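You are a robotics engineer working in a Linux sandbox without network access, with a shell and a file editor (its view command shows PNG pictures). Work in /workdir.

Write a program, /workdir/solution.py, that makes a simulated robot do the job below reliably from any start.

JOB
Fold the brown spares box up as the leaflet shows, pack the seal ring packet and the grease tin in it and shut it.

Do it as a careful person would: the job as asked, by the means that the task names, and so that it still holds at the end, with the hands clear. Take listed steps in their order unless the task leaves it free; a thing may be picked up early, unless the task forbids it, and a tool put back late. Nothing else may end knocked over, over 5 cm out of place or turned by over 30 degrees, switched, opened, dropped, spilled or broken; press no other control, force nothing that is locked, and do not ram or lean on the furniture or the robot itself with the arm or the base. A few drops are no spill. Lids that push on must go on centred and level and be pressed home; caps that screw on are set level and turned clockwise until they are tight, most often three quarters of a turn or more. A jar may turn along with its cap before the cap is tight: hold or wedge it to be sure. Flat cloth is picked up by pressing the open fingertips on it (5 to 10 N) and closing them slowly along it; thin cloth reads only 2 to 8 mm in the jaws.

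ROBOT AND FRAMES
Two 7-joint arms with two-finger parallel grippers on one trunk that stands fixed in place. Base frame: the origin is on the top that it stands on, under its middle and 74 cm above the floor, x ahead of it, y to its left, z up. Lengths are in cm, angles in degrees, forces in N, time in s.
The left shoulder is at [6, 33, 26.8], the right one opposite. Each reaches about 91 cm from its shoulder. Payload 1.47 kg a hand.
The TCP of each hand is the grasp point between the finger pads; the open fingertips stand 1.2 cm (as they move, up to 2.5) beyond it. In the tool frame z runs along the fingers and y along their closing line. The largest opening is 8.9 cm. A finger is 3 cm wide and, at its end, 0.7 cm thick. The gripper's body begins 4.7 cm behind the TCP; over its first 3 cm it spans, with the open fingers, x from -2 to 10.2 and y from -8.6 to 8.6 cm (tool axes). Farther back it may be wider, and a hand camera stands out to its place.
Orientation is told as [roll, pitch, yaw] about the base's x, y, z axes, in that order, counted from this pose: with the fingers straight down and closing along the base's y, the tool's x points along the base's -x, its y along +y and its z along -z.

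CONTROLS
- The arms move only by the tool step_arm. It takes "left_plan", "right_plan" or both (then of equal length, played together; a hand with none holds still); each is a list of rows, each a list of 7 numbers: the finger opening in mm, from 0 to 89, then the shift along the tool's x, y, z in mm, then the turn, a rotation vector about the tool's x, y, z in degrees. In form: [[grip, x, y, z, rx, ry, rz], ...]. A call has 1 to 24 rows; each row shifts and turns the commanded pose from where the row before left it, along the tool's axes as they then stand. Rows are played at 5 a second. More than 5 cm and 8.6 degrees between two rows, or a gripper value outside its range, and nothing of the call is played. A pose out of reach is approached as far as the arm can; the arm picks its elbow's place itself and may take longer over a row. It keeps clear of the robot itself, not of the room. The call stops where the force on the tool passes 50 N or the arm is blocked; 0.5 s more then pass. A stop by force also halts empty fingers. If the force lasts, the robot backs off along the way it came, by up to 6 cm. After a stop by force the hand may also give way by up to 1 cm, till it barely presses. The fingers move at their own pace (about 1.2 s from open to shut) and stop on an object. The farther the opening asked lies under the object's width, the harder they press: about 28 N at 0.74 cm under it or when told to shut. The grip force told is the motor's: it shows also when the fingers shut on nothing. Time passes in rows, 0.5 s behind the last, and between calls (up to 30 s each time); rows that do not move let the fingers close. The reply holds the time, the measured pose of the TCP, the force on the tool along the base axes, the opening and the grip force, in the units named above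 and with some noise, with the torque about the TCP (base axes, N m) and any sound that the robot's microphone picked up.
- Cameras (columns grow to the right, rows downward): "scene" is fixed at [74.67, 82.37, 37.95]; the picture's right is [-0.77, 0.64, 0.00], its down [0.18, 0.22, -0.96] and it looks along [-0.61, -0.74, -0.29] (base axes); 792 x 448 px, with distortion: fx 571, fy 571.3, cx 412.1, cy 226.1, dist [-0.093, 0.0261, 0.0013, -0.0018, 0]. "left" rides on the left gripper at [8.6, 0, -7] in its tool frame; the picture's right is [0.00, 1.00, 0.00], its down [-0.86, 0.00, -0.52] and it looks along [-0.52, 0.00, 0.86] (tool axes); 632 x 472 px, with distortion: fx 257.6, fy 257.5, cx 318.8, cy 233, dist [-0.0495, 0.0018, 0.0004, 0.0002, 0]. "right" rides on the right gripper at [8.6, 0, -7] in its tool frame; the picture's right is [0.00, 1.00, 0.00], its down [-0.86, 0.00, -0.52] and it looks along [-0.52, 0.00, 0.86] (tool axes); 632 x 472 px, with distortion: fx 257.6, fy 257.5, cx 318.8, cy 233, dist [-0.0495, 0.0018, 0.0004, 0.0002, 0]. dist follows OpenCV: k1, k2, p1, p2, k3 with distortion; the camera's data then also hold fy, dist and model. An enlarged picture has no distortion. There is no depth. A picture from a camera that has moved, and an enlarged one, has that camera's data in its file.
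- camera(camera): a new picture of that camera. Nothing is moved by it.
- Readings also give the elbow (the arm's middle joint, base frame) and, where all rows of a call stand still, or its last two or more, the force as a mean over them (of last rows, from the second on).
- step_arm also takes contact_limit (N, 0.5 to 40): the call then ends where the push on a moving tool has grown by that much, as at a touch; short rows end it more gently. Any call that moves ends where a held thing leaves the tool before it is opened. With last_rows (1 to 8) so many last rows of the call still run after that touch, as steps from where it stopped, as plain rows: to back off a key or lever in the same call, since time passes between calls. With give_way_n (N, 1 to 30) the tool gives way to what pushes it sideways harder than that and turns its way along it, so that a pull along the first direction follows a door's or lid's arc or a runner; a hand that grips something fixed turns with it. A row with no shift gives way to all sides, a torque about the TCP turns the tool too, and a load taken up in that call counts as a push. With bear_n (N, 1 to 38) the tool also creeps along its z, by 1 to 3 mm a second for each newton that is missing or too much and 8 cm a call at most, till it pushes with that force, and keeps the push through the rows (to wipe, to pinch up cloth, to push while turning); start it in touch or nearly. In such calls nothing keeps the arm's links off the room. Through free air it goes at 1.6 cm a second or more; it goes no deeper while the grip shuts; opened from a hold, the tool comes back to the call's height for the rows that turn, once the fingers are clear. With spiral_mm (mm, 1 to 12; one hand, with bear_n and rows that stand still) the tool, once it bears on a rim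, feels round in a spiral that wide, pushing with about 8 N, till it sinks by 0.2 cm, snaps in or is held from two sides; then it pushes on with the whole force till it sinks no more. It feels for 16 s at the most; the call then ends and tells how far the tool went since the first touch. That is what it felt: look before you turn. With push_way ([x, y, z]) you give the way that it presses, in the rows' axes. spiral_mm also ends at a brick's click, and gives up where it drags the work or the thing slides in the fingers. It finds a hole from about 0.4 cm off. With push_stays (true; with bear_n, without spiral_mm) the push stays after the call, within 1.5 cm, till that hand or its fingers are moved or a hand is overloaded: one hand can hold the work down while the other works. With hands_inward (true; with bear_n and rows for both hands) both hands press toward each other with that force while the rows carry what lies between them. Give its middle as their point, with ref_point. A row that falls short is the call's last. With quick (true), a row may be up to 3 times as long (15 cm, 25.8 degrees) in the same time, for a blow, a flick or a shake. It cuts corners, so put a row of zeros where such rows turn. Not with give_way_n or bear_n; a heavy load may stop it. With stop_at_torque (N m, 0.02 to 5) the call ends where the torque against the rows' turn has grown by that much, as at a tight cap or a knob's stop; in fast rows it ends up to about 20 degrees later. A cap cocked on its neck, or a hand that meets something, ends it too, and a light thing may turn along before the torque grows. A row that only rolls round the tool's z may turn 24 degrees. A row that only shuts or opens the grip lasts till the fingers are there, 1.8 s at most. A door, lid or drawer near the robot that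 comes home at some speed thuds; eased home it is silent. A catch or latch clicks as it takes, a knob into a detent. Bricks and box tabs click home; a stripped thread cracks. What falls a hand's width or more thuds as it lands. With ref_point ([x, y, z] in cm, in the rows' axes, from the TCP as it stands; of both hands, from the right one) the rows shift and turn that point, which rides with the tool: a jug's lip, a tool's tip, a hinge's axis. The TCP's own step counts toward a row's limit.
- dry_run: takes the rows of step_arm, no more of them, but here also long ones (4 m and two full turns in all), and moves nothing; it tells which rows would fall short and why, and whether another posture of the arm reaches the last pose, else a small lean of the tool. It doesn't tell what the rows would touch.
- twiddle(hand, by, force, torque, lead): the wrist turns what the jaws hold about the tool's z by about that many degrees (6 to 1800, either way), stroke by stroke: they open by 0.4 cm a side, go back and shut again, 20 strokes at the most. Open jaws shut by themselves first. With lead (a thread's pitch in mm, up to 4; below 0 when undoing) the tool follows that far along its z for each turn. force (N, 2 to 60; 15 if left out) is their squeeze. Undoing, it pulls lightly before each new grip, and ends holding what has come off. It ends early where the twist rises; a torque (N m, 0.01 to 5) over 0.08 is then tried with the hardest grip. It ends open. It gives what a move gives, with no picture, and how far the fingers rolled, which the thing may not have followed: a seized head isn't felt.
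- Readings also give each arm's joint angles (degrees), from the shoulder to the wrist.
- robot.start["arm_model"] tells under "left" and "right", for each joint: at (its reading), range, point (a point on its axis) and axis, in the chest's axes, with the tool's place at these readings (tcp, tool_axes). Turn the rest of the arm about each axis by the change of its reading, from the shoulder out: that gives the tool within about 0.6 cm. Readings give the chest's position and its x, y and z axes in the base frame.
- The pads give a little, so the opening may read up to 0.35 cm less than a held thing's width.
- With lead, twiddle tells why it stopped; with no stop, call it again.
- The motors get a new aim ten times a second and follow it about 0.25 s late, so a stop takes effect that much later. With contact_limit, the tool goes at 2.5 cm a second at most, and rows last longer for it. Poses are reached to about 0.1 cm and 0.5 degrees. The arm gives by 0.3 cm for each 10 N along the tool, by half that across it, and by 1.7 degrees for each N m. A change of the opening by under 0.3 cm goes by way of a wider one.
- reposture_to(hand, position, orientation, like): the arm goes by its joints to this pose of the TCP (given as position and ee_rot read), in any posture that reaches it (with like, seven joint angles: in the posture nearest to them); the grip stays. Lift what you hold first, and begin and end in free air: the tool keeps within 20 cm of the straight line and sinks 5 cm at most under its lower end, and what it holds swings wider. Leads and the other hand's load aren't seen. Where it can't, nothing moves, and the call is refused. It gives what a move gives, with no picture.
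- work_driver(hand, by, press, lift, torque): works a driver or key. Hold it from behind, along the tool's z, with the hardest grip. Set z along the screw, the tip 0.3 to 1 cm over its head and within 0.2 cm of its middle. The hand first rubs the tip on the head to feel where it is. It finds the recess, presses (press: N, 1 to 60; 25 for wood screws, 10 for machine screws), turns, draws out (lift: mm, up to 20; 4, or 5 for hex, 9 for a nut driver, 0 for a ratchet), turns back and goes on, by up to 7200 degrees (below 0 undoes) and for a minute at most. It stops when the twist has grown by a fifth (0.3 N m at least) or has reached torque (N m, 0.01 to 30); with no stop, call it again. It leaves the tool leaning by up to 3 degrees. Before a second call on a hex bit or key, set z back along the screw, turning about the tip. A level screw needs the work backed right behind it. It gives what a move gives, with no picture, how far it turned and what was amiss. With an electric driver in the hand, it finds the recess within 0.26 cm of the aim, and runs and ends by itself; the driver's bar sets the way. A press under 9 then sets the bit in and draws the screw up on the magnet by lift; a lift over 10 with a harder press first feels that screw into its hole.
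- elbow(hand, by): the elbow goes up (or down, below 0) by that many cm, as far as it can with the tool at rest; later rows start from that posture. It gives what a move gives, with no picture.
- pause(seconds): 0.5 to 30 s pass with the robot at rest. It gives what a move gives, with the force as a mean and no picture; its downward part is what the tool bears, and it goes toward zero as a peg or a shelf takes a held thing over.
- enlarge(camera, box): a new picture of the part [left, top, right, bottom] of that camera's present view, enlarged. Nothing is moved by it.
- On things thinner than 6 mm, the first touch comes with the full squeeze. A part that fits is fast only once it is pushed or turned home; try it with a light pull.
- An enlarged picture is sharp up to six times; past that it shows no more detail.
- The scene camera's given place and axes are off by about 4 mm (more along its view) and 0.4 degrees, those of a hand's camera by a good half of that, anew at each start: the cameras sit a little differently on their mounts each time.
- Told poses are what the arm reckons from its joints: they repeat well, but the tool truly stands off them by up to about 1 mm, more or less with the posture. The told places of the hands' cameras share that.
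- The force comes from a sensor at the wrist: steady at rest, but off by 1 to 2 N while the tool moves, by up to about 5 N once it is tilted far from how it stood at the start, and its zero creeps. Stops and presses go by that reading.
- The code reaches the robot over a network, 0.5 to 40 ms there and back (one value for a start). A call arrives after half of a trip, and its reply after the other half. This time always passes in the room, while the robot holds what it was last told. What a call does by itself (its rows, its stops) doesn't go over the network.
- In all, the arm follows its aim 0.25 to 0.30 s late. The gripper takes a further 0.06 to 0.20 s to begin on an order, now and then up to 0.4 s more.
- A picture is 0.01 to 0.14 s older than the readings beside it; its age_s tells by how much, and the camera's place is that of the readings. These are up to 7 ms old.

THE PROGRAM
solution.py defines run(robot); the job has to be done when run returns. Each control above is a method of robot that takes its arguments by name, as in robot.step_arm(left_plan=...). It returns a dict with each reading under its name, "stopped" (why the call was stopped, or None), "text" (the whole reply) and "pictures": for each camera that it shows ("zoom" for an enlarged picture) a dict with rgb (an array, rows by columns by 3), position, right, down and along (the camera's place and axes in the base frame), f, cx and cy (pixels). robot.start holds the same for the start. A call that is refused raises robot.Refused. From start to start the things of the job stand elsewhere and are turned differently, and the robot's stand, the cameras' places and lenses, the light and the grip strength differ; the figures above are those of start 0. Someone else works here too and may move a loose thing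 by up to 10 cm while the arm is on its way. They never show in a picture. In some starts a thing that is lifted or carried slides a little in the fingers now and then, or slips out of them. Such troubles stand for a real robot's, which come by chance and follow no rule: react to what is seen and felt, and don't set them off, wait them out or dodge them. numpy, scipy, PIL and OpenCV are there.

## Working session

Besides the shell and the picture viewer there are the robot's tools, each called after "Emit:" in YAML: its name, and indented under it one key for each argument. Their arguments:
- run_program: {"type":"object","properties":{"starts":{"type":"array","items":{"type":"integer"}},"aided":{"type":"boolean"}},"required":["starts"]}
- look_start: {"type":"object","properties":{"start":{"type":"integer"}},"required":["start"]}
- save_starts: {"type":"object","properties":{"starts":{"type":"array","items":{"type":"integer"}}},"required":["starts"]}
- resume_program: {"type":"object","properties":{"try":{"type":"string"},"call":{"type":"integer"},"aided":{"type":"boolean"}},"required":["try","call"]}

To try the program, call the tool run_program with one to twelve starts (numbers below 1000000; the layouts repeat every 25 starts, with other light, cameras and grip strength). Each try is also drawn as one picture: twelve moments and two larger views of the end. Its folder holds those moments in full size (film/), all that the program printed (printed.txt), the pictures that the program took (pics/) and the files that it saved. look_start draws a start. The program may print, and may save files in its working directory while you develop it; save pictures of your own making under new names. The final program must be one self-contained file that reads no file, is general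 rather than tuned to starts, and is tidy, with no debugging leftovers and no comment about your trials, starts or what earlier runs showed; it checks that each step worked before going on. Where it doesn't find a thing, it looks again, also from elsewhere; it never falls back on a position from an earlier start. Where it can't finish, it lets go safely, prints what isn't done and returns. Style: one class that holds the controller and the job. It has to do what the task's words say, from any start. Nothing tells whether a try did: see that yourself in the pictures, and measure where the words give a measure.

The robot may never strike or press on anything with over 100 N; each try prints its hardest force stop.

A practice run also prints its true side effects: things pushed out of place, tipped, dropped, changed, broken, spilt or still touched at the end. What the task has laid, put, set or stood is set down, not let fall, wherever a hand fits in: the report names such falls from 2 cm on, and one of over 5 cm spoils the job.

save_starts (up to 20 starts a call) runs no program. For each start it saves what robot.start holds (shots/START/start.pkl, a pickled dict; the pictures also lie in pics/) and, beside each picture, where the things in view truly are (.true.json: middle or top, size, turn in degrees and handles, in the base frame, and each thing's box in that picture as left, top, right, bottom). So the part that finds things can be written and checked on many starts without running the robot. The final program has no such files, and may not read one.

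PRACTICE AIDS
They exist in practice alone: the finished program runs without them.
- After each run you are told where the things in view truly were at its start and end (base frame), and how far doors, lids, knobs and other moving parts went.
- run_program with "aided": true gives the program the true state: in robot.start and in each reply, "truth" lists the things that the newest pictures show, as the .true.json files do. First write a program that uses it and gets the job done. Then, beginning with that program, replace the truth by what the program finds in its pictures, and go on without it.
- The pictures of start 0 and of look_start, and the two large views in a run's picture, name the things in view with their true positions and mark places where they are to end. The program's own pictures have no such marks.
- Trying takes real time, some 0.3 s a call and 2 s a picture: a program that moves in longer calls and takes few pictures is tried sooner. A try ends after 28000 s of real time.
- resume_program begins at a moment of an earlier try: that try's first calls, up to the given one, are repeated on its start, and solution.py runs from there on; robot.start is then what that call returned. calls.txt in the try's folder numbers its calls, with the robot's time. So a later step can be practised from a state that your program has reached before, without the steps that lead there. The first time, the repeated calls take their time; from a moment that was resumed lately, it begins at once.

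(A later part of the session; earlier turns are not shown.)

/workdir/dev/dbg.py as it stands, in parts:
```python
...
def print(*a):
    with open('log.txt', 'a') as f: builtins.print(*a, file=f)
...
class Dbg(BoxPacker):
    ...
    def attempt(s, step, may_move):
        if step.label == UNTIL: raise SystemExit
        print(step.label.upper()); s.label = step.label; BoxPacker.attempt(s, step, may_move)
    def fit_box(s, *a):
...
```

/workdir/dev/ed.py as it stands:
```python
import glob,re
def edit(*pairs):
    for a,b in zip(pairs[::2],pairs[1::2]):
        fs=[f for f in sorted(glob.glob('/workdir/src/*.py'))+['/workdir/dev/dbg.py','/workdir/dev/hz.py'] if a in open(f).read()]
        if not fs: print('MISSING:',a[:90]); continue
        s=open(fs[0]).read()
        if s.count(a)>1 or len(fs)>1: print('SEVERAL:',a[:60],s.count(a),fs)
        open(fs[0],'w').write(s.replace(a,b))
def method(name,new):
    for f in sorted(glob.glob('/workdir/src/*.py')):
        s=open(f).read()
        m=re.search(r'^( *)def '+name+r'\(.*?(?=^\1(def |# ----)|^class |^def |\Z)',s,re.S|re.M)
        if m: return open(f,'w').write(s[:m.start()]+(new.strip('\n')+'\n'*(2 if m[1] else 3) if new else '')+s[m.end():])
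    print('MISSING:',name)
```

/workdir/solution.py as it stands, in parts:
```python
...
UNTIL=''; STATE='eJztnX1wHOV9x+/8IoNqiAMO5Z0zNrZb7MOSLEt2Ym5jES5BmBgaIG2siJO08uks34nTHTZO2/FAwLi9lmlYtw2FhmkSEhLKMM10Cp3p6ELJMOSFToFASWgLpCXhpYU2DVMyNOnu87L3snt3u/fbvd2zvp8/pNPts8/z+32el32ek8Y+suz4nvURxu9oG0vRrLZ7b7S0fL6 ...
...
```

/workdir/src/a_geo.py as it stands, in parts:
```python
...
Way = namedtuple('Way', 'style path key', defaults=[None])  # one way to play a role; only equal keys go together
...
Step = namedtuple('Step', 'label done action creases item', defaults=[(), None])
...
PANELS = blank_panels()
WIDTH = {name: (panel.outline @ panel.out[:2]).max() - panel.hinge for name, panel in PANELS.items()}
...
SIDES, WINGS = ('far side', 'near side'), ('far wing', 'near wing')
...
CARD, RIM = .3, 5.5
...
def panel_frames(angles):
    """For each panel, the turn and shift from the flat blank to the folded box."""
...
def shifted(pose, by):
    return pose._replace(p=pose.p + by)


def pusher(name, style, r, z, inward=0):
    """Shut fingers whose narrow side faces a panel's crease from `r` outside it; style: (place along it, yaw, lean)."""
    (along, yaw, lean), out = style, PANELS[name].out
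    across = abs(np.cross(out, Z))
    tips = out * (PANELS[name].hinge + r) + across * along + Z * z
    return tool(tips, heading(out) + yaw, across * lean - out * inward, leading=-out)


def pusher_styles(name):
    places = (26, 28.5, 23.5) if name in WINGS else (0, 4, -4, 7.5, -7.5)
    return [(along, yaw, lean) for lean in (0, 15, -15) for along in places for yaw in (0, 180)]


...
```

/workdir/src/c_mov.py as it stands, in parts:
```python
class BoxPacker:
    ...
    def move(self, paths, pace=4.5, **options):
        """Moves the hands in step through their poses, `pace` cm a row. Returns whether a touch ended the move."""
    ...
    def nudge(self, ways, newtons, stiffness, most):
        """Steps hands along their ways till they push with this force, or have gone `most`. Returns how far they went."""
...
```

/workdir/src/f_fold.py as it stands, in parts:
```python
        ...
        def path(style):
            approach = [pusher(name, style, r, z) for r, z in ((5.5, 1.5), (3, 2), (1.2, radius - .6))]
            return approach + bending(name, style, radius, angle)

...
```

```bash
cd /workdir && bash dev/l "" v | cut -c1-150
```

```text
SET THE BOX ON ITS BASE
  room 2.8 [(r), (l)]
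     . 358 l[-0.4 -0.5 -0.2] r[-0.1 -0.3 -0.1] g88.8 [-0. 0.1 0.5]
  #364 t615 [23.2 -2.9 -0.1] err [0.1 -0.1 -0.1] B=6/6 FW=90/90 WT=82/82 IW=98/98 BW=10/11 L=-2/-3 fS=90/90 fFE=90/90 fBE=87/87 nS=89/89 nFE=90/90 nBE
RAISE THE WINGS
  room 1.5 [(l, (23.5, 180, 0)), (r, (23.5, 0, -15))]
     . 373 l[-0.2 -0. 0.4] r[0. -0.1 0.1] [-0.1 0.1 0.1]
     . 374 l[0.2 -0.1 0.1] r[-0.6 -0.1 0.4] [-0.1 -0. -0.4]
     . 375 l[7.4 -0.1 0.4] r[-7.2 -0.2 0.5] [-0.2 -0.1 -0.4]
     . 376 l[8. 0.4 0.2] r[-7.7 -0.2 0.7] [-0.2 -0.1 -0.4]
     . 377 l[8.9 0.1 -0.2] r[-9.1 -0.4 0.3] [-0.2 -0. -0.4]
     . 378 l[9.2 0.3 0.1] r[-9.8 -2.9 5.6] BW=6 B=11 [-0.2 -0.1 -0.4]
     . 379 l[21.3 0. 0.6] r[-18.7 -2.2 5.9] fG=4 [-0.3 -0.1 -0.4]
     . 380 l[23.4 0.7 0.7] r[-20.4 -1.8 6.] fG=7 [-0.4 -0.1 -0.4]
     . 381 l[23.5 0.6 0.6] r[-21.6 -2. 6.2] [-0.4 -0.1 -0.4]
     . 382 l[3.3 0.4 1.7] r[-4. 0.1 -0.1] BW=-1 L=-0 fG=93 nG=6 B=17 [1.8 -0.1 -0.4]
     . 383 l[-1. 0.6 2.] r[0.3 -0.3 1.8] BW=12 fG=45 nG=0 B=4 [0.9 -0.3 0.7]
     . 384 l[3.8 0.4 1.4] r[-3.3 -0.7 3.] BW=7 L=-2 fG=91 B=8 [0.7 -0.4 1.8]
     . 385 l[29. 0.9 0.4] r[-29.8 -2.8 4.7] BW=12 L=-5 fG=94 nG=5 B=3 [2. -0.5 0.7]
     . 386 l[-0.2 -0.1 0.5] r[0.3 -0.4 0.3] BW=14 L=-2 fG=54 nG=1 B=0 [2. -0.5 2.4]
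     . 387 l[-0.3 0.3 0.2] r[0.2 -0.1 0.2] [2. -0.5 2.4]
  #392 t658 [25.4 -3.4 2.1] err [0.1 0. -0.2] B=0/0 fG=52/54 nG=8/1
RAISE THE WINGS
  room 2.8 [(l, (23.5, 0, 0)), (r, (23.5, 0, -15))]
     . 401 l[-0.4 0.1 -0.3] r[0.2 -0. 0.] [-0.1 -0. 0.2]
     . 402 l[-0.1 0.3 -0.3] r[-0.1 0.3 0.3] [-0.1 -0. -0.4]
     . 403 l[0.2 0.3 -0.2] r[-0.1 0.1 -0.1] [0. -0.2 -1.6]
     . 404 l[1.8 0.3 0.3] r[-1.9 0.3 0.2] fG=68 [0.3 -0.3 -1.6]
     . 405 l[1.8 0.5 0.4] r[-1.8 -0.2 0.3] BW=12 fG=76 B=3 [0.6 -0.3 -1.6]
     . 406 l[-1.7 2.7 8.7] r[-2.1 -2.9 6.1] BW=5 B=10 [0.2 -0.6 -2.7]
     . 407 l[-0.3 0.2 -0.4] r[1.1 -1.9 4.4] BW=12 fG=54 B=2 [0.2 -0.6 -2.1]
     . 409 l[4.4 0.2 0.6] r[-3.1 -0.7 3.9] BW=6 fG=95 B=8 [-0.4 -0.9 -1.]
     . 410 l[30.4 1.5 -1.3] r[-32. -4.7 7.9] BW=10 L=-5 fG=97 nG=5 B=3 [1.2 -0.8 -1.]
     . 411 l[-0.1 0.2 -0.2] r[0.5 -0.2 0.1] BW=12 L=-3 fG=58 nG=1 B=0 [1.6 -0.9 0.7]
     . 412 l[-0.6 -0.2 -0.4] r[0.1 -0.3 0.4] [1.6 -0.9 0.7]
  #417 t703 [26.9 -4.4 2.5] err [-0. -0.1 -0.4] fG=60/58
FOLD THE BACK WALL UP
  room 2.7 [(r, (25, -90)), (l)]
     . 428 l[-0.4 -1.6 2.7] BW=-0 L=-0 B=12 [0. 0.1 0.4]
     . 429 l[-0.1 4.9 27.7] [0. 0.1 0.4]
     . 430 l[-0.2 -0.7 4.] [0. 0.1 0.4]
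     . 431 l[0.1 3.5 20.3] [0. 0.1 0.4]
     . 432 l[0.1 -0.8 12.5] [0. 0.1 0.4]
     . 433 l[0.2 -0.6 16.3] [0. 0.1 0.4]
     . 434 l[-0.2 -0.9 16.3] r[0. 0.1 -0.2] [0. 0.1 0.4]
     . 435 l[-0.1 -0.8 16.6] r[-0. -0.1 -0.2] [0. 0.1 0.4]
     . 436 l[-0.1 -1.1 14.7] r[0.3 -1.1 0.3] B=17 [0. 0.1 0.4]
     . 437 l[-0.2 -0.8 16.2] r[-0.1 -8.2 2.4] [0. 0.1 0.4]
     . 438 l[-0.1 -0.6 16.4] r[-0.1 -4.6 1.4] [0. 0.1 0.4]
     . 439 l[-0. -0.6 16.4] r[-0. -2.9 1.] B=24 [0. 0.1 0.4]
     . 440 l[0.2 -0.5 16.3] r[-0.1 -6. 2.4] [0. 0.1 0.4]
     . 441 l[0.1 -0.5 16.6] r[0.1 -3.9 1.6] [0. 0.1 0.4]
     . 442 l[0.1 -0.5 16.9] r[0.8 -2.1 1.] B=32 [0. 0.1 0.4]
     . 443 l[0.1 -0.5 16.5] r[-0.2 -5.1 3.] [0. 0.1 0.4]
     . 444 l[-0. -0.5 16.4] r[-1.2 -8. 5.8] B=40 [0. 0.1 0.4]
     . 445 l[-0. -0.4 16.7] r[-0.1 -0.3 0.1] [0. 0.1 0.4]
     . 446 l[-0. -0.4 16.7] r[0.2 -1. 0.] [0. 0.1 0.4]
     . 447 l[-0. -0.4 16.6] r[-0.1 -0.4 0.2] [0. 0.1 0.4]
     . 448 l[0.3 -0.5 16.5] r[-0.1 -0.3 0.1] [0. 0.1 0.4]
     . 449 l[-0. -0.2 16.9] r[-0. -0.4 0.1] B=49 [0. 0.1 0.4]
     . 450 l[0.3 -0.2 16.8] r[-0. -0.6 0.1] [0. 0.1 0.4]
     . 451 l[-0.1 -0.2 16.7] r[-0.1 -0.5 -0.2] [0. 0.1 0.4]
     . 452 l[0.1 -0.3 16.8] r[0.1 -0.3 -0.3] B=56 [0. 0.1 0.4]
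     . 453 l[-0.1 -0.3 16.8] r[-0.1 -0.5 -0.2] [0. 0.1 0.4]
     . 454 l[-0. -0.3 16.8] r[-0. -0.4 0.1] [0. 0.1 0.4]
     . 455 l[-0.1 -0.6 16.8] r[0.5 -0.4 0.1] B=64 [0. 0.1 0.4]
     . 456 l[-0. -0.3 16.9] r[-0.2 -0.2 0.] [0. 0.1 0.4]
     . 457 l[-0. -0.2 17.2] r[0.1 -0.7 -0.2] [0. 0.1 0.4]
Trying to fold the back wall up: the tray does not follow.
     . 458 l[0. 0. -0.3] r[-0.1 -0.3 -0.2] BW=-3 L=3 B=59 [-0.1 1.9 0.4]
  #465 t766 [28.3 1.4 7.] err [0.1 -0.1 -0.5] 
FOLD THE FAR BACK EAR
  room 2.8 [(l, ((0, 0), 0, 180)), (r)]
     . 477 r[-2.9 -0.9 12.6] [-0.1 0.1 0.5]
     . 478 r[-3.1 -0.9 13.2] [-0.1 0.1 0.5]
     . 479 r[-1.5 -0.2 11.3] [-0.1 0.1 0.5]
     . 480 l[-0.3 0.4 0.1] r[-1.5 -0.5 11.4] fBE=167 [-0.1 0.1 0.5]
     . 482 l[0.1 0.1 0.1] r[-1.3 -0.7 11.4] fBE=103 [-0.1 0.1 0.5]
Trying to fold the far back ear: no card was felt.
     . 484 l[0.2 0.2 0.] r[-0.3 -0.2 0.] fBE=98 [-0.2 0.1 -0.1]
  #489 t804 [28.3 1.4 6.9] err [0.2 -0.1 -0.] fBE=87/98
FOLD THE FAR BACK EAR
  room 2.8 [(l, ((16, 0), 0, 180)), (r)]
     . 498 r[-1. -0.7 3.3] [-0.2 0.1 0.]
     . 499 r[-2.6 -1.2 7.8] [-0.2 0.1 0.]
     . 500 r[-2.2 -0.8 9.7] [-0.2 0.1 0.]
     . 501 r[-1.8 -2.8 11.9] [-0.2 0.1 0.]
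     . 502 r[-2.7 -0.7 13.8] [-0.2 0.1 0.]
     . 503 r[-0.6 -1.8 11.3] [-0.2 0.1 0.]
     . 504 l[-0.5 0.7 -0.2] r[-0.7 -1.7 11.2] fBE=167 [-0.1 0.1 0.]
     . 506 l[-0.2 0.2 -0.1] r[-0.7 -1.5 11.4] fBE=112 [-0.1 0.1 0.]
     . 508 l[-0.1 0.1 -0.4] r[-0.1 -0.4 -0.3] fBE=100 [-0.2 -0. 0.]
  #513 t838 [28.3 1.4 6.6] err [0.2 0. -0.3] fBE=96/100
FOLD THE NEAR BACK EAR
  room 2.8 [(r, ((0, 0), 0, 45)), (l)]
  touched on the way down 520
     . 521 l[0.5 -0.5 -0.6] r[0. 0.1 0.] [-0.1 -0. 0.3]
  #528 t863 [28.3 1.3 6.8] err [0.1 -0.1 -0.2] 
  room 2.8 [(r, ((0, 0), 0, 90)), (l)]
     . 539 l[0.1 0.4 2.] [-0.1 0. 0.2]
     . 540 l[-1.5 2.5 8.4] [-0.1 0. 0.2]
     . 541 l[-1.5 2.1 10.6] [-0.1 0. 0.2]
     . 542 l[-1.9 2.7 13.2] [-0.1 0. 0.2]
     . 543 l[-1.2 1.7 12.6] [-0.1 0. 0.2]
     . 544 l[-1.1 1.3 12.5] r[0.5 0.6 0.1] nBE=169 [-0.1 0. 0.2]
     . 546 l[-0.9 1. 12.3] r[0.1 -0. -0.2] nBE=100 [-0.1 0. 0.2]
     . 548 l[-0.2 -0.1 0.1] r[0. 0.2 0.] [-0.1 0. 0.2]
  #555 t906 [28.3 1.3 6.6] err [0.1 -0. -0.3] nBE=96/99
FOLD THE BACK WALL UP
  room 2.8 [(r, (12, -90)), (l)]
     . 565 l[-0.2 -0.5 0.9] BW=0 L=-0 B=9 [-0.1 0.1 0.3]
     . 566 l[-0.8 -0.2 11.9] [-0.1 0.1 0.3]
     . 567 l[-0.8 0.2 13.2] [-0.1 0.1 0.3]
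     . 568 l[-0.9 0. 16.2] [-0.1 0.1 0.3]
     . 569 l[-1. 0. 16.5] r[-0.2 0. -0.1] [-0.1 0.1 0.3]
     . 570 l[-0.9 0.1 16.2] r[0.4 -2.3 0.1] [-0.1 0.1 0.3]
     . 571 l[-0.8 0.3 16.1] r[-0.2 -0.9 -0.1] B=17 [-0.1 0.1 0.3]
     . 572 l[-0.9 0.2 16.2] r[-0.3 -10.4 2.9] [-0.1 0.1 0.3]
     . 573 l[-0.9 0.2 16.2] r[-0.1 -0.1 -0.2] [-0.1 0.1 0.3]
     . 574 l[-1.1 0.3 16.6] r[0.1 -9.2 2.4] [-0.1 0.1 0.3]
     . 575 l[-0.9 0.2 16.2] r[-0.1 -1.3 0.2] [-0.1 0.1 0.3]
     . 576 l[-0.9 0.4 16.3] r[-0.6 -7.6 2.] [-0.1 0.1 0.3]
     . 577 l[-0.9 0.4 16.3] r[0.5 -3.4 0.9] [-0.1 0.1 0.3]
     . 578 l[1.1 -0.2 15.6] r[-1. -2.3 0.5] B=22 [-0.1 0.1 0.3]
     . 579 l[-0.8 0.4 16.7] r[-1.6 -7.6 2.8] [-0.1 0.1 0.3]
     . 580 l[-0.5 0.5 16.9] r[-0.4 -2. 0.5] [-0.1 0.1 0.3]
     . 581 l[-0.7 0.2 17.2] r[-1.4 -8.3 3.4] [-0.1 0.1 0.3]
     . 582 l[-0.5 0.6 17.1] r[-0. -1.2 0.3] [-0.1 0.1 0.3]
     . 583 l[-0.5 0.4 16.9] r[-1.3 -7.8 2.9] [-0.1 0.1 0.3]
     . 584 l[-0.7 0.4 17.] r[-0.1 -1.2 0.3] [-0.1 0.1 0.3]
     . 585 l[-0.7 0.4 17.] r[-0.7 -1.1 -0.1] B=30 [-0.1 0.1 0.3]
     . 586 l[-0.5 0.5 17.] r[-2.2 -8.4 4.8] [-0.1 0.1 0.3]
     . 587 l[-0.5 0.6 17.1] r[-0.3 -1. 0.1] [-0.1 0.1 0.3]
     . 588 l[-0.6 0.6 16.9] r[-2. -7.8 4.4] [-0.1 0.1 0.3]
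     . 589 l[-0.3 0.5 16.8] r[-0.4 -1.3 0.2] [-0.1 0.1 0.3]
     . 590 l[-0.5 0.6 17.] r[-2. -7.4 4.] [-0.1 0.1 0.3]
     . 591 l[-0.5 0.6 16.8] r[-0.3 -1.9 0.8] [-0.1 0.1 0.3]
     . 592 l[-0.4 0.7 16.9] r[0.1 -1.6 0.6] B=37 [-0.1 0.1 0.3]
     . 593 l[-0.6 0.6 16.8] r[-2. -7.3 5.1] [-0.1 0.1 0.3]
     . 594 l[-0.4 0.9 16.7] r[-0.2 -1.5 0.6] [-0.1 0.1 0.3]
     . 595 l[-0.6 0.7 16.8] r[-1.5 -5.3 3.5] [-0.1 0.1 0.3]
     . 596 l[-0.6 0.6 16.8] r[-1.6 -5. 3.4] [-0.1 0.1 0.3]
     . 597 l[-0.4 0.9 16.9] r[-0.2 -1.5 0.8] [-0.1 0.1 0.3]
     . 598 l[-0.8 0.6 16.9] r[-2.6 -6.9 5.1] [-0.1 0.1 0.3]
     . 599 l[-0.4 0.9 16.7] r[-3.5 -6.8 6.8] B=45 [-0.1 0.1 0.3]
     . 600 l[-0.5 0.9 16.9] r[-0.4 -1.5 1.] [-0.1 0.1 0.3]
     . 601 l[-0.5 0.9 16.8] r[-1.8 -5.1 4.6] [-0.1 0.1 0.3]
     . 602 l[-0.6 0.7 16.8] r[-0.8 -2.6 2.4] [-0.1 0.1 0.3]
     . 603 l[-0.7 0.7 16.8] r[-1.5 -4.2 3.8] [-0.1 0.1 0.3]
     . 604 l[-0.6 0.9 16.6] r[-1.8 -4.5 5.2] B=52 [-0.1 0.1 0.3]
     . 605 l[-0.4 1.1 16.7] r[-0.6 -2.3 2.3] [-0.1 0.1 0.3]
     . 606 l[-0.7 1.2 17.] r[-1.3 -3.2 3.5] [-0.1 0.1 0.3]
     . 607 l[-0.4 1.1 17.2] r[-3. -3.8 5.8] B=60 [-0.1 0.1 0.3]
     . 608 l[-0.5 0.8 16.8] r[-1.7 -2.8 4.2] [-0.1 0.1 0.3]
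     . 609 l[-0.5 0.6 16.8] r[-1.3 -2.2 3.9] B=67 [-0.1 0.1 0.3]
     . 610 l[-0.5 0.5 16.8] r[-1.4 -1.8 4.1] B=75 [-0.1 0.1 0.3]
     . 611 l[-0.4 0.8 16.7] r[-1.2 -1.3 4.7] B=82 [-0.1 0.1 0.3]
     . 612 l[-0.6 0.9 17.] r[-0.6 -0.6 1.1] B=90 [-0.1 0.1 0.3]
     . 613 l[-0.5 0.9 16.8] r[-0.6 -0.6 2.1] [-0.1 0.1 0.3]
     . 614 l[-0.3 0.9 16.5] r[-0.3 -0.6 2.4] [-0.1 0.1 0.3]
     . 615 l[-0.6 1. 16.8] r[-1.1 -0.5 4.] [-0.1 0.1 0.3]
     . 616 l[-0.9 4. 19.9] r[-1.4 -5.3 7.1] BW=-5 L=5 fBE=112 nBE=112 B=96 [-0.1 0.1 0.3]
     . 617 l[0.4 3.2 19.4] r[-2.8 -7.5 10.1] [-0.1 0.1 0.3]
     . 618 l[0.3 2. 15.4] r[-2.1 -5. 6.1] [-0.1 0.1 0.3]
     . 619 l[-0.4 2.9 18.5] r[-1.8 -4.8 5.2] [-0.1 0.1 0.3]
     . 621 l[0.2 1.4 15.7] r[0.1 -0.1 -0.5] BW=-0 L=0 fBE=98 nBE=98 B=37 [-0.1 0.1 0.3]
     . 622 l[-0.1 -0.3 0.3] r[-0. -0.2 -0.3] [-0.1 0.1 0.3]
  #629 t995 [28.4 1.4 6.8] err [0.1 0. -0.2] B=36/35 BW=1/1
SET THE BOX ON ITS BASE
  room 3.0 [(r), (l)]
     . 639 l[0.3 -0. 0.1] r[-0.4 0. -0.3] g88.8 [-0.1 -0.1 0.2]
  #646 t1017 [28.4 1.4 6.9] err [0.1 0.1 -0.] B=6/5 BW=10/11
RAISE THE WINGS
  room 0.2 [(l, (23.5, 0, 15)), (r, (23.5, 180, -15))]
     . 655 l[0.5 0. 0.] r[-0.1 -0.2 0.2] [-0.1 -0.1 0.]
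     . 656 l[0.1 -0.1 -0.1] r[-0. -0.1 0.2] [-0.1 0. 0.]
     . 657 l[0.7 0.5 0.4] r[-0.6 -0.4 -0.1] [-0. -0.2 -1.2]
     . 658 l[1.9 0.2 0.5] r[-2. -0.6 0.2] BW=9 fG=72 [0.5 -0.3 -1.2]
     . 659 l[2.3 0.5 0.6] r[-2.2 -0.7 0.2] fG=79 [0.8 -0.3 -1.1]
     . 660 l[2.1 0.8 0.5] r[-1.4 -2.1 3.9] BW=5 B=11 [0.7 -0.5 -1.7]
     . 661 l[0.2 -0.1 -0.2] r[0.4 -0.7 1.8] BW=10 fG=58 B=5 [0.7 -0.6 -0.5]
     . 663 l[4.2 1.1 1.1] r[-3.3 -1.3 4.] BW=5 L=-0 fG=95 B=11 [0.4 -0.7 0.6]
     . 664 l[27.7 1.2 -0.1] r[-29.6 -7.3 10.6] BW=1 L=-6 nG=9 B=15 [1.8 -0.7 0.]
     . 665 l[0.1 0.1 -0.2] r[-0. -0.3 0.1] BW=11 L=-4 fG=58 nG=1 B=0 [2.1 -0.5 1.7]
     . 666 l[0.3 0.2 0.1] r[-0.4 -0.7 0.2] [2.1 -0.5 1.7]
   refused 667 left [-124. 35. 134. 148. 11. 47. -7.] it found no way there; nothing moved
  #673 t1064 [30.6 0.8 8.6] err [0.2 -0. 0.] B=0/0
FOLD THE BACK WALL UP
  room 2.8 [(r, (0, -90)), (l)]
     . 684 l[-0.7 -0.8 1.1] BW=0 L=-0 B=11 [-0.2 0. -0.]
     . 685 l[-1.1 -0.3 8.8] [-0.2 0. -0.]
     . 686 l[-1.5 -0.1 15.3] [-0.2 0. -0.]
     . 687 l[-1.5 0. 14.9] r[-0.1 0. 0.] [-0.2 0. -0.]
     . 688 l[-1.6 -0.1 15.1] r[-0.2 0.3 0.] [-0.2 0. -0.]
     . 689 l[-1.4 -0.1 14.7] r[-0.3 0. 0.] B=17 [-0.2 0. -0.]
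     . 690 l[-1.6 0.2 15.1] r[-0.1 -0.5 -0.1] [-0.2 0. -0.]
     . 691 l[-1.4 0. 14.8] r[-0. -0.2 -0.3] B=26 [-0.2 0. -0.]
     . 692 l[-1.5 0.2 14.9] r[-0. -0.3 -0.2] [-0.2 0. -0.]
     . 693 l[-1.4 0. 15.] r[0. 0. -0.3] [-0.2 0. -0.]
     . 694 l[-1.3 0.1 15.1] r[0.2 -0.1 0.] B=35 [-0.2 0. -0.]
     . 695 l[-1.3 0.2 15.] r[-0.3 0. 0.] [-0.2 0. -0.]
     . 696 l[-1.5 0.1 15.2] r[0.2 -0.3 0.2] [-0.2 0. -0.]
     . 697 l[-1.5 0.1 14.9] r[-0. -0.7 0.1] B=43 [-0.2 0. -0.]
     . 698 l[-1.6 0.2 15.1] r[0. -0.6 -0.1] [-0.2 0. -0.]
     . 699 l[-1.5 -0.1 14.8] r[-0.2 -0.5 0.2] [-0.2 0. -0.]
     . 700 l[-1.2 -0.1 15.] r[-0.2 -0.4 -0.2] B=50 [-0.2 0. -0.]
     . 701 l[-1.5 0.1 14.9] r[0. -0.4 -0.1] [-0.1 0. -0.]
     . 702 l[-1.7 0.1 15.] r[0.1 -0.5 -0.2] [-0.1 0. -0.]
Trying to fold the back wall up: the tray does not follow.
     . 703 l[-0.1 0.1 -0.7] r[0.1 0.4 -0.1] BW=10 L=-2 B=1 [-0.8 4. -0.]
  #710 t1107 [30.1 4.8 8.6] err [0.2 -0. 0.] 
FOLD THE FAR BACK EAR
  room 2.8 [(l, ((0, 0), 0, 180)), (r)]
     . 719 r[-3.6 -0.8 10.5] [-0.1 0. -0.]
     . 720 r[-1.7 -1.1 10.] [-0.1 0. -0.]
     . 721 r[-2.5 -0.9 12.2] [-0.1 0. -0.]
     . 722 r[-1. -0.1 11.7] [-0.1 0. -0.]
     . 723 l[-0.1 0.3 -0.1] r[-1.3 -0.6 11.7] fBE=166 [-0.1 0. -0.]
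     . 725 l[0.3 -0. -0.4] r[-1.1 -0.4 11.5] fBE=106 [-0.1 0. -0.]
     . 727 l[0.3 0.1 -0.2] r[-0.1 0.1 0.] fBE=100 [-0.1 -0.1 -0.]
  #732 t1138 [30. 4.8 8.4] err [0.1 -0. -0.2] 
FOLD THE NEAR BACK EAR
  room 2.8 [(r, ((0, 0), 0, 45)), (l)]
     . 742 l[0.3 -0.8 1.5] [-0.1 0. 0.2]
     . 743 l[-1.3 1.6 8.1] [-0.1 0. 0.2]
     . 744 l[-2.1 2.4 11.7] [-0.1 0. 0.2]
     . 745 l[-2. 2.1 13.6] [-0.1 0. 0.2]
     . 746 l[-2. 1.9 13.7] [-0.1 0. 0.2]
     . 747 l[-0.8 -0.3 10.] [-0.1 0. 0.2]
     . 748 l[-0.5 -0.1 10.2] r[0.7 0.3 0.4] nBE=165 [-0.1 0. 0.2]
     . 750 l[-0.6 -0.1 10.1] r[0.3 -0. -0.2] nBE=100 [-0.1 0. 0.2]
     . 752 l[0.2 -0.3 -0.1] r[0.1 0.2 -0.1] [-0.1 -0. -0.3]
  #758 t1179 [30. 4.8 8.4] err [0.1 0. 0.3] 
FOLD THE BACK WALL UP
  room 2.5 [(r, (0, -90)), (l)]
     . 768 l[-0.5 -0.4 1.1] BW=-0 L=-0 B=10 [-0.1 0.1 -0.3]
     . 769 l[-0.1 -0.6 7.9] [-0.1 0.1 -0.3]
     . 770 l[-0.2 -0.6 12.3] [-0.1 0.1 -0.3]
     . 771 l[0.7 1. 15.7] [-0.1 0.1 -0.3]
     . 772 l[0.6 0.9 15.8] r[0.1 0.1 0.1] [-0.1 0.1 -0.3]
     . 773 l[0.8 1.1 16.] r[0.8 -1.9 0.1] [-0.1 0.1 -0.3]
     . 774 l[0.6 1.1 15.7] r[0.2 -0.2 0.] B=17 [-0.1 0.1 -0.3]
     . 775 l[0.8 1. 15.9] r[-0. -0.9 0.1] [-0.1 0.1 -0.3]
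     . 776 l[0.7 1.1 15.8] r[0.1 -0.4 0.] [-0.1 0.1 -0.3]
     . 777 l[0.6 1.1 15.9] r[-0.1 -0.1 -0.1] B=26 [-0.1 0.1 -0.3]
     . 778 l[0.8 1.1 15.7] r[0.2 -0.6 0.] [-0.1 0.1 -0.3]
     . 779 l[0.9 1.1 15.9] r[0.2 0.1 -0.3] [-0.1 0.1 -0.3]
     . 780 l[0.8 1.3 16.1] r[0.3 -0.2 -0.2] B=35 [-0.1 0.1 -0.3]
     . 781 l[0.7 1.1 15.9] r[0.3 -0.8 -0.1] [-0.1 0.1 -0.3]
     . 782 l[0.9 0.8 15.8] r[0.3 -0.5 -0.1] [-0.1 0.1 -0.3]
     . 783 l[0.7 0.9 15.9] r[0.3 -0.7 -0.1] B=43 [-0.1 0.1 -0.3]
     . 784 l[0.6 0.9 16.] r[-0.1 -0.5 0.1] [-0.1 0.1 -0.3]
     . 785 l[0.8 1.2 15.7] r[0.3 -0.8 0.1] [-0.1 0.1 -0.3]
     . 786 l[0.9 0.9 15.8] r[0.1 -0. -0.1] B=51 [-0.1 0.1 -0.3]
     . 787 l[0.6 1.1 16.] r[-0. -0.2 -0.6] [-0.1 0.1 -0.3]
     . 788 l[0.7 0.9 15.8] r[0.4 -0.3 0.3] [-0.1 0.1 -0.3]
Trying to fold the back wall up: the tray does not follow.
     . 789 l[-0.2 0.3 0.2] r[0.2 0.2 -0.4] BW=10 L=-2 B=0 [-0.7 4. -0.3]
  #797 t1228 [29.3 8.6 8.] err [0.1 -0.1 -0.] g[-0.3 -0.5]
FOLD THE FAR BACK EAR
  room 2.8 [(l, ((16, 0), 0, 0)), (r)]
     . 807 r[-1.4 -1.4 7.9] [-0.1 0.1 0.]
     . 808 r[-2.1 -1.4 10.] [-0.1 0.1 0.]
     . 809 r[-0.8 -0.9 9.5] [-0.1 0.1 0.]
     . 810 r[-1.6 -1.1 11.5] [-0.1 0.1 0.]
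     . 811 l[-0.8 -0.3 -0.2] r[-1.4 -0.9 11.3] fBE=165 [-0.1 0.1 0.]
     . 813 l[-0.2 -0.3 -0.1] r[-1.1 -1. 11.3] fBE=115 [-0.1 0.1 0.]
     . 815 l[-0.2 -0.2 -0.3] r[0.3 -0.2 -0.2] fBE=100 [-0.1 0. 0.]
  #821 t1265 [29.3 8.6 7.8] err [0.1 -0. -0.3] 
FOLD THE NEAR BACK EAR
  room 2.5 [(l, ((0, 0), 0, 45)), (r)]
     . 832 r[-0.8 -1.1 2.7] [-0.1 0. 0.3]
     . 833 r[-2. -2.6 7.5] [-0.1 0. 0.3]
     . 834 r[-2. -2.8 11.7] [0. 0. 0.3]
     . 835 r[-2.1 -2.6 11.7] [0. 0.1 0.3]
     . 836 r[-1.6 -0.1 10.7] [0. 0.1 0.3]
     . 837 r[-1.4 -2.2 13.] [0. 0.1 0.3]
     . 838 l[0.7 0.1 0.] r[-1.3 -1.9 12.9] nBE=165 [0. 0.1 0.3]
     . 840 l[0.4 -0.5 0.1] r[-1.3 -1.6 12.9] nBE=100 [0. 0.1 0.3]
     . 842 l[0. -0.4 -0.3] r[-0.1 0.1 -0.3] [-0.1 0. 0.3]
  #850 t1308 [29.3 8.8 7.8] err [0.1 0.1 -0.3] 
FOLD THE BACK WALL UP
  room 1.2 [(r, (0, -90)), (l)]
     . 861 l[-0.7 0.3 3.6] BW=-0 L=-0 B=10 [-0.1 -0. 0.3]
     . 862 l[-0.9 0.2 15.] [-0.1 -0. 0.3]
     . 863 l[-0.9 0.2 15.2] r[0.1 -0.1 -0.4] [-0.1 -0. 0.3]
     . 864 l[-0.7 0.4 14.9] r[-0.1 -3.6 0.6] [-0.1 -0. 0.3]
     . 865 l[-0.7 0.5 14.8] r[0.1 -0.3 -0.1] B=18 [-0.1 -0. 0.3]
     . 866 l[-0.8 0.5 14.8] r[0.1 -0.9 0.1] [-0.1 -0. 0.3]
     . 867 l[-0.8 0.5 15.1] r[-0. -0.3 0.] [-0.1 -0. 0.3]
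     . 868 l[-0.9 0.5 14.8] r[-0.2 -0.5 -0.2] B=27 [-0.1 -0. 0.3]
     . 869 l[-0.9 0.3 14.9] r[0.2 -1. 0.1] [-0.1 -0. 0.3]
     . 870 l[-0.9 0.5 14.9] r[0.2 -0.3 0.] [-0.1 -0. 0.3]
     . 871 l[-0.9 0.3 14.8] r[-0.1 -0.5 -0.3] B=35 [-0.1 -0. 0.3]
     . 872 l[-0.7 0.6 14.9] r[0.1 -1. 0.2] [-0.1 -0. 0.3]
     . 873 l[-0.9 0.2 14.9] r[-0.1 -1. 0.1] [-0.1 -0. 0.3]
     . 874 l[-0.9 0.4 15.] r[-0.2 -0.6 -0.3] B=43 [-0.1 -0. 0.3]
     . 875 l[-1. 0.7 14.8] r[0.3 -0.7 0.2] [-0.1 -0. 0.3]
     . 876 l[-1.1 0.3 14.5] r[0.1 -0.9 0.] [-0.1 -0. 0.3]
     . 877 l[-0.7 0.5 14.8] r[-0.1 -0.5 0.1] B=51 [-0.1 -0. 0.3]
     . 878 l[-1. 0.3 14.4] r[0.3 -0.5 0.1] [-0.1 -0. 0.3]
     . 879 l[-0.9 0.2 14.9] r[-0.2 -0.6 0.] [-0.1 -0. 0.3]
Trying to fold the back wall up: the tray does not follow.
     . 880 l[0. 0.2 0.1] r[0.2 -0.1 0.] BW=13 B=0 [-0.6 3.7 -2.]
  #887 t1360 [28.8 12.5 5.6] err [0. 0. -0.1] 
FOLD THE FAR BACK EAR
  room 2.8 [(l, ((16, 0), 0, 135)), (r)]
     . 899 r[-2.2 -0.8 8.1] [-0. -0. 0.1]
     . 900 r[-2. -1. 9.8] [-0. -0. 0.1]
     . 901 r[-1.2 -0.5 11.4] [-0. -0. 0.1]
     . 902 l[-1.6 -0.5 0.9] r[-1.3 -0.6 11.5] fBE=172 [-0. -0. 0.1]
     . 904 l[-0.1 0. 0.] r[-1. -0.4 11.2] fBE=103 [-0. -0. 0.1]
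     . 906 l[0. 0.1 -0.1] r[-0.3 0.4 -0.3] [-0. -0. 0.1]
  #912 t1407 [28.8 12.4 5.6] err [0. -0.1 -0.1] 
FOLD THE NEAR BACK EAR
  room 2.8 [(l, ((12, 14), 0, 225)), (r)]
     . 924 r[-0.1 0.1 -0.3] [-0. 0.1 0.1]
     . 925 r[-0.4 -0.5 5.4] [-0. 0.1 0.1]
     . 926 r[-1.3 -1.7 8.3] [-0. 0.1 0.1]
     . 927 r[-2.1 -2.7 11.] [-0. 0.1 0.1]
     . 928 r[-1.4 -2.2 12.5] [-0. 0.1 0.1]
     . 929 r[-1.4 -2.1 12.4] [-0. 0.1 0.1]
     . 930 l[0.2 0.5 -0.3] r[-1.3 -1.6 11.9] nBE=164 [-0. 0.1 0.1]
     . 932 l[0.2 -0.2 0.1] r[-1.3 -1.9 12.3] nBE=100 [-0. 0.1 0.1]
     . 934 l[0.3 -0.3 -0.1] r[-0.2 0.1 -0.3] [-0.1 -0. 0.1]
  #941 t1457 [28.8 12.3 5.5] err [0.1 -0.1 -0.2] 
FOLD THE BACK WALL UP
  room 0.7 [(r, (25, -90)), (l)]
     . 952 l[-0.2 0.4 1.1] BW=0 B=9 [-0.1 0.1 0.2]
     . 953 l[-3.1 -0.9 12.] [-0.1 0.1 0.2]
     . 954 l[-2.9 1. 15.4] [-0.1 0.1 0.2]
     . 955 l[-1.9 -1. 15.1] [-0.1 0.1 0.2]
     . 956 l[-2.2 -1. 15.1] [-0.1 0.1 0.2]
     . 957 l[-0.8 0.3 14.] [-0.1 0.1 0.2]
     . 958 l[-1. 0.3 13.9] r[-0.2 0. 0.1] [-0.1 0.1 0.2]
     . 959 l[-0.7 0.3 13.9] r[0.1 -1.5 0.2] [-0.1 0.1 0.2]
     . 960 l[-0.9 0.4 14.] r[-0.3 -1.1 0.] B=17 [-0.1 0.1 0.2]
     . 961 l[-0.8 0.5 13.9] r[-1.2 -6.5 1.9] [-0.1 0.1 0.2]
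     . 962 l[-0.8 0.5 14.1] r[-0.9 -4.2 1.2] [-0.1 0.1 0.2]
     . 963 l[-0.5 0.4 13.8] r[-0. -2.5 0.7] B=25 [-0.1 0.1 0.2]
     . 964 l[-0.8 0.6 14.1] r[-0.2 -5.3 2.1] [-0.1 0.1 0.2]
     . 965 l[-0.7 0.5 13.8] r[-0.2 -0.2 -0.1] B=33 [-0.1 0.1 0.2]
     . 966 l[-1.1 0.5 14.] r[-0.1 -0.4 -0.2] [-0.1 0.1 0.2]
     . 967 l[-1. 0.5 14.] r[0.1 -0.2 -0.1] [-0.1 0.1 0.2]
     . 968 l[-0.7 0.5 13.9] r[-0.2 -0.5 0.] B=41 [-0.1 0.1 0.2]
     . 969 l[-0.7 0.7 14.] r[-0.4 -0.6 -0.1] [-0.1 0.1 0.2]
     . 970 l[-0.9 0.4 14.1] r[-0.5 -0.7 0.1] [-0.1 0.1 0.2]
     . 971 l[-0.8 0.2 14.] r[-0.2 -0.6 -0.2] B=49 [-0.1 0.1 0.2]
     . 972 l[-0.8 0.5 13.9] r[-0.5 -0.8 0.1] [-0.1 0.1 0.2]
     . 973 l[-0.8 0.4 13.9] r[0.1 -0.3 0.] [-0.1 0.1 0.2]
     . 974 l[-0.7 0.3 13.9] r[0.2 -0.6 0.1] B=57 [-0.1 0.1 0.2]
     . 975 l[-1. 0.5 14.4] r[-0.3 -0.6 0.2] [-0.1 0.1 0.2]
     . 976 l[-0.7 0.6 13.9] r[-0.4 -0.7 0.] [-0.1 0.1 0.2]
Trying to fold the back wall up: the tray does not follow.
     . 977 l[-0. -0.1 -0.1] r[-0.2 -0.2 0.1] BW=14 B=0 [-0.4 5.1 0.8]
  #985 t1513 [28.4 17.4 6.] err [0. -0. -0.3] BW=14/14
FOLD THE FAR BACK EAR
  room 2.8 [(l, ((16, 0), 0, 135)), (r)]
     . 997 r[-0.7 -1.2 7.8] [-0. 0. 0.3]
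     . 998 r[-1.1 -1.5 10.] [-0. 0. 0.3]
     . 999 r[-1.2 -0.6 11.5] [-0. 0. 0.3]
     . 1000 l[-1.1 0.1 0.6] r[-1.2 -1. 11.8] fBE=172 [-0. 0. 0.3]
     . 1002 l[0.2 0.1 -0.2] r[-0.9 -0.8 11.4] fBE=103 [-0. 0. 0.3]
     . 1004 l[0.2 -0.2 -0.1] r[0.3 0.1 0.3] [-0. 0. 0.3]
  #1009 t1556 [28.4 17.4 5.9] err [0. 0. -0.5] fBE=96/103
FOLD THE NEAR BACK EAR
  room 1.7 [(l, ((12, -14), 0, 0)), (r)]
  touched on the way down 1018
     . 1019 l[0.2 -0.3 -0.3] r[-0.1 -0.3 0.1] [-0.1 -0.1 -0.1]
  #1024 t1582 [28.4 17.3 6.] err [0.1 0. 0.2] 
   refused 1027 left [90. 46. -106. 157. -137. -65. 130.] it found no way there; nothing moved
  room 1.5 [(l, ((16, 0), 0, 225)), (r)]
  touched on the way down 1034
     . 1035 l[0. 0.3 0.2] r[0.1 0.1 -0.6] [-0.1 -0. -0.2]
   STOP 1042 reposture_to stopped (left hand): the arm was blocked; the commanded pose is now the measured
  #1048 t1628 [28.4 17.3 5.9] err [0.1 0. 0.1] 
  room 1.2 [(l, ((12, 14), 0, 90)), (r)]
     . 1059 r[-0.4 0.3 0.6] [-0. -0. 0.5]
     . 1060 r[0.2 1. 4.9] [-0. -0. 0.5]
     . 1061 r[-1.6 -2.5 9.9] [-0. -0. 0.5]
     . 1062 r[-0.9 0.5 9.3] [-0. -0. 0.5]
     . 1063 r[-1.4 -0.7 11.3] [-0. -0. 0.5]
     . 1064 l[0.4 -0. 0.] r[-1.4 -0.5 11.2] BW=10 nBE=165 [-0. -0. 0.5]
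     . 1066 l[0. 0.2 0.1] r[-1.3 -0.6 11.2] nBE=100 [-0. -0. 0.5]
     . 1068 l[-0.1 0.5 -0.2] r[-0. -0.3 -0.4] [-0. -0.1 0.5]
  #1078 t1681 [28.4 17.2 6.] err [0. 0. -0.3] BW=9/10
Stopped: could not fold the back wall up. Not done: fold the back wall up; raise the wings; fold the far wing; fold the near wing; fold the flap; pack
END t1681 real 975 cpu 79
```

```bash
cd /workdir && grep -n "def squeeze" -A16 dev/fold.py | cut -c1-230; cat > dev/mk <<'E'
#!/bin/bash
# dev/mk [until-label | max attempts] [state-file] [extra.py]   |   dev/mk final
cd /workdir; cat src/*.py > solution.py
if [ "$1" != final ]; then echo "UNTIL='$1'; STATE='$( [ -n "$2" ] && cat $2)'" >> solution.py; cat dev/dbg.py $3 >> solution.py; fi
python3 -m py_compile solution.py
E
cat > /tmp/e.py <<'E'
exec(open('dev/ed.py').read())
edit("        if step.label == UNTIL: raise SystemExit\n","        s.count = getattr(s, 'count', Counter()); s.count[step.label] += 1\n        if step.label == UNTIL or str(s.count.total() - 1) == UNTIL or s.count[step.label] > (12 if 'move' in step.label else 3): raise SystemExit\n")
E
python3 /tmp/e.py; dev/pc 054 2 500 $(grep camera runs/054_start10/calls.txt | awk '$1>348{print $1}' | sed -n '3,6p')
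```

```text
(no output)
```

View /tmp/a.png

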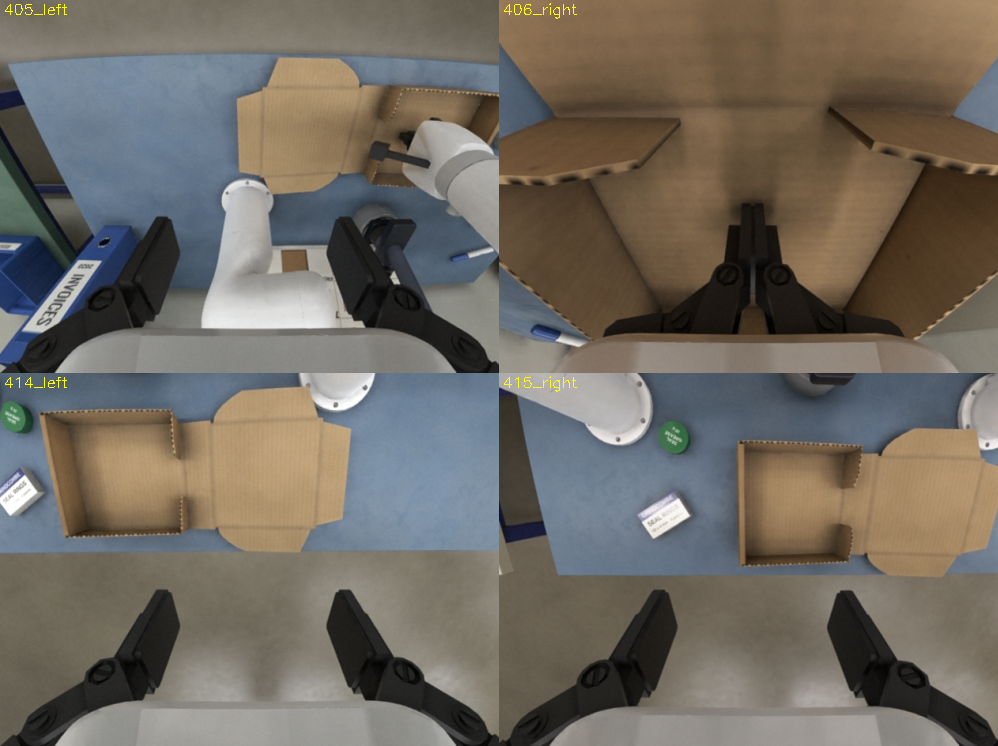

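```bash
cd /workdir && grep -n "^def " dev/fold.py | tr '\n' ' '; sed -n 1,32p dev/fold.py | cut -c1-220; grep -h -i "wing" runs/04[4567]*/log.txt | head -8 | cut -c1-200
```

```text
1:def begin(robot): 5:def sides(b,hinge=9.15,L=5.21,vs=(0,4,-4,7.5,-7.5)): 23:def overfold(b,s,over=130,hinge=9.15,vs=(4,-4,0,7,-7),holder=None,waits=(6,)): 34:def holds(b,h,spots): 37:def pressdown(b,h,pose,f): 39:def ear(b,s,e,over=140,first=-35): 51:def pinches(b,h,vs=(4,6,2),lift=2): 54:def front(b): 77:def turned(pose,point,axis,deg): 79:def grip(pose,g): return (pose[0],pose[1],g) 80:def back(pose,d): return (pose[0]-pose[1][:,2]*d,pose[1],pose[2]) 81:def seat(b,yaw=0): 89:def flap(b,over=135): 106:def now(b,k): return b.truth().get(k,{}).get('now',np.nan) 107:def need(b,k,lo): 109:def low(p): return up(p,1.5*abs(p[1][2,0])+.65*abs(p[1][2,1])) 110:def backup(b,top=75): 120:def close(b): def begin(robot):
    b=M(robot); b.Fh,b.Kh='right','left'
    if 'box' not in b.truth(): b.wait(.5)
    b.locate(); return b
def sides(b,hinge=9.15,L=5.21,vs=(0,4,-4,7.5,-7.5)):
    def P(s,v,yaw,tv,u,z,t=0): return b.P(s*(hinge+u),v,z,yaw,tu=-s*t,tv=tv,pt=(-1.5*s*(1 if yaw==0 else -1),0,0))
    b.locate()
    jobs={h:[((v,s*m),(s,v,yaw,tv),[P(s,v,yaw,tv,*x) for x in ((L+.6,0,6),(0,4),(-3,2.5))]) for tv in (0,15,-15) for v in vs for s in (1,-1) for yaw in (0,180)] for h,m in zip(HANDS,(1,-1))}
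    plan=b.team(jobs); o={h:plan[h][1] for h in HANDS}
    def go(u,z,t=0,v=4.5): return b.two({h:P(*o[h],u,z,t) for h in HANDS},v)
    def force(): return np.mean([(b.F(h)-f0[h])@b.Rb[:,0]*o[h][0] for h in HANDS])
    go(L+.7,.6,6); f0={h:b.F(h) for h in HANDS}
    go(L+.7,-.1,6,.5); u=L-1; go(u,-.1,6,.3)
    for k in range(6):
        if force()>22.5 or u<2.6: break
        u-=(24-force())/16; go(u,-.1,6,.3)
    b.show('left','in%.1f'%u)
    b.both({h:[P(*o[h],(u+a/110)*cs(a)[0],-.1+(u+a/110)*cs(a)[1],6) for a in np.linspace(4,46,12)] for h in HANDS}); b.show('left','arc')
    go(L+.9,3,0,.6); b.show('left','rest'); go(L+.9,.1); go(L-.2,.1,0,.4)
    for h in HANDS:
        b.run(h,[P(*o[h],L*cs(a)[0]-np.interp(a,[20,50,90],[1.2,.8,-.1]),max(.1,L*cs(a)[1]-1.2)) for a in np.linspace(14,90,14)]+[P(*o[h],.15,.1)],v=.6); b.show(h,'up')
    go(L,.3,0,1); go(L,5); b.show(h,'end')
def overfold(b,s,over=130,hinge=9.15,vs=(4,-4,0,7,-7),holder=None,waits=(6,)):
    r=3.9 if hinge>9 else 3.4
    def make(v,yaw,tv):
        def P(u,z): return b.P(s*(hinge+u),v,z,yaw,tv=tv,pt=(-1.5*s*(1 if yaw==0 else -1),0,0))
        return [P(5.3,1.5),P(3,2),P(1.2,r-.6)]+[P(r*cs(a)[0]-.15*cs(a)[1],.15+r*cs(a)[1]) for a in np.linspace(90,over,7)]
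    b.locate(); spots=[(0,3,0,10),(0,5,0,10),(0,3,15,10),(2,3,25,0),(0,3,0,20)]
    plan=b.team({h:[(h,o,make(*o)[::3]) for o in [(v,y,tv) for tv in (0,15,-15) for v in vs for y in (0,180)]]+(holder or holds)(b,h,spots) for h in HANDS}); h=plan['left'][0]
    pressdown(b,OTHER[h],plan[OTHER[h]][2][0],17)
    arc=make(*plan[h][1]); b.run(h,arc[:1]); b.run(h,arc[1:],v=.8); b.show(h,'over')
    for t in waits: b.wait(t); b.show(h,'w')
```

```bash
cd /workdir && cat > /tmp/x.py <<'E'
def xp(self, names=WINGS, tilt=6):
        width, (R, t) = WIDTH[names[0]], panel_frames(self.angle)[PANELS[names[0]].parent]
        def way(name, style):
            spot = np.array([0, style[0], CARD / 2])
            rise, beside = R @ spot + t - spot, pusher(name, style, width + .8, 0, tilt)
            return Way(style, [shifted(beside, rise * (1 - 1 / max(1, rise[2]))), beside, pusher(name, style, 0, 3)], style[0])
        def both(path, pace, inward=0):
            self.move({part.hand: [pusher(name, part.style, r, z, inward) for r, z in path] for name, part in pairs}, pace)
        parts = yield [[way(name, style) for style in pusher_styles(name)] for name in names]
        pairs, aloft = list(zip(names, parts)), parts[0].path[0].p[2] > parts[0].path[1].p[2]
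        together = {part.hand: -PANELS[name].out for name, part in pairs}
        self.move({part.hand: part.path[:1] for part in parts}, .3)
        radius = width + .8 - (self.nudge(together, 9, 15, 2) if aloft else 0)
        both([(radius, 0)], .5, tilt)
        for f in (24, 28, 32, 35):
            radius -= self.nudge(together, f, 17, 1.2); print('r', radius)
        for z in (.4,.8,1.2,1.6):
            radius -= .15*z; both([(radius, z)], .5, tilt); print('z', z, radius)
        raise SystemExit
Dbg.steps = lambda s: [Step('x', lambda: False, partial(xp, s))]
E
bash dev/mk "" runs/052_start10/s348.st /tmp/x.py
```

```text
(no output)
```

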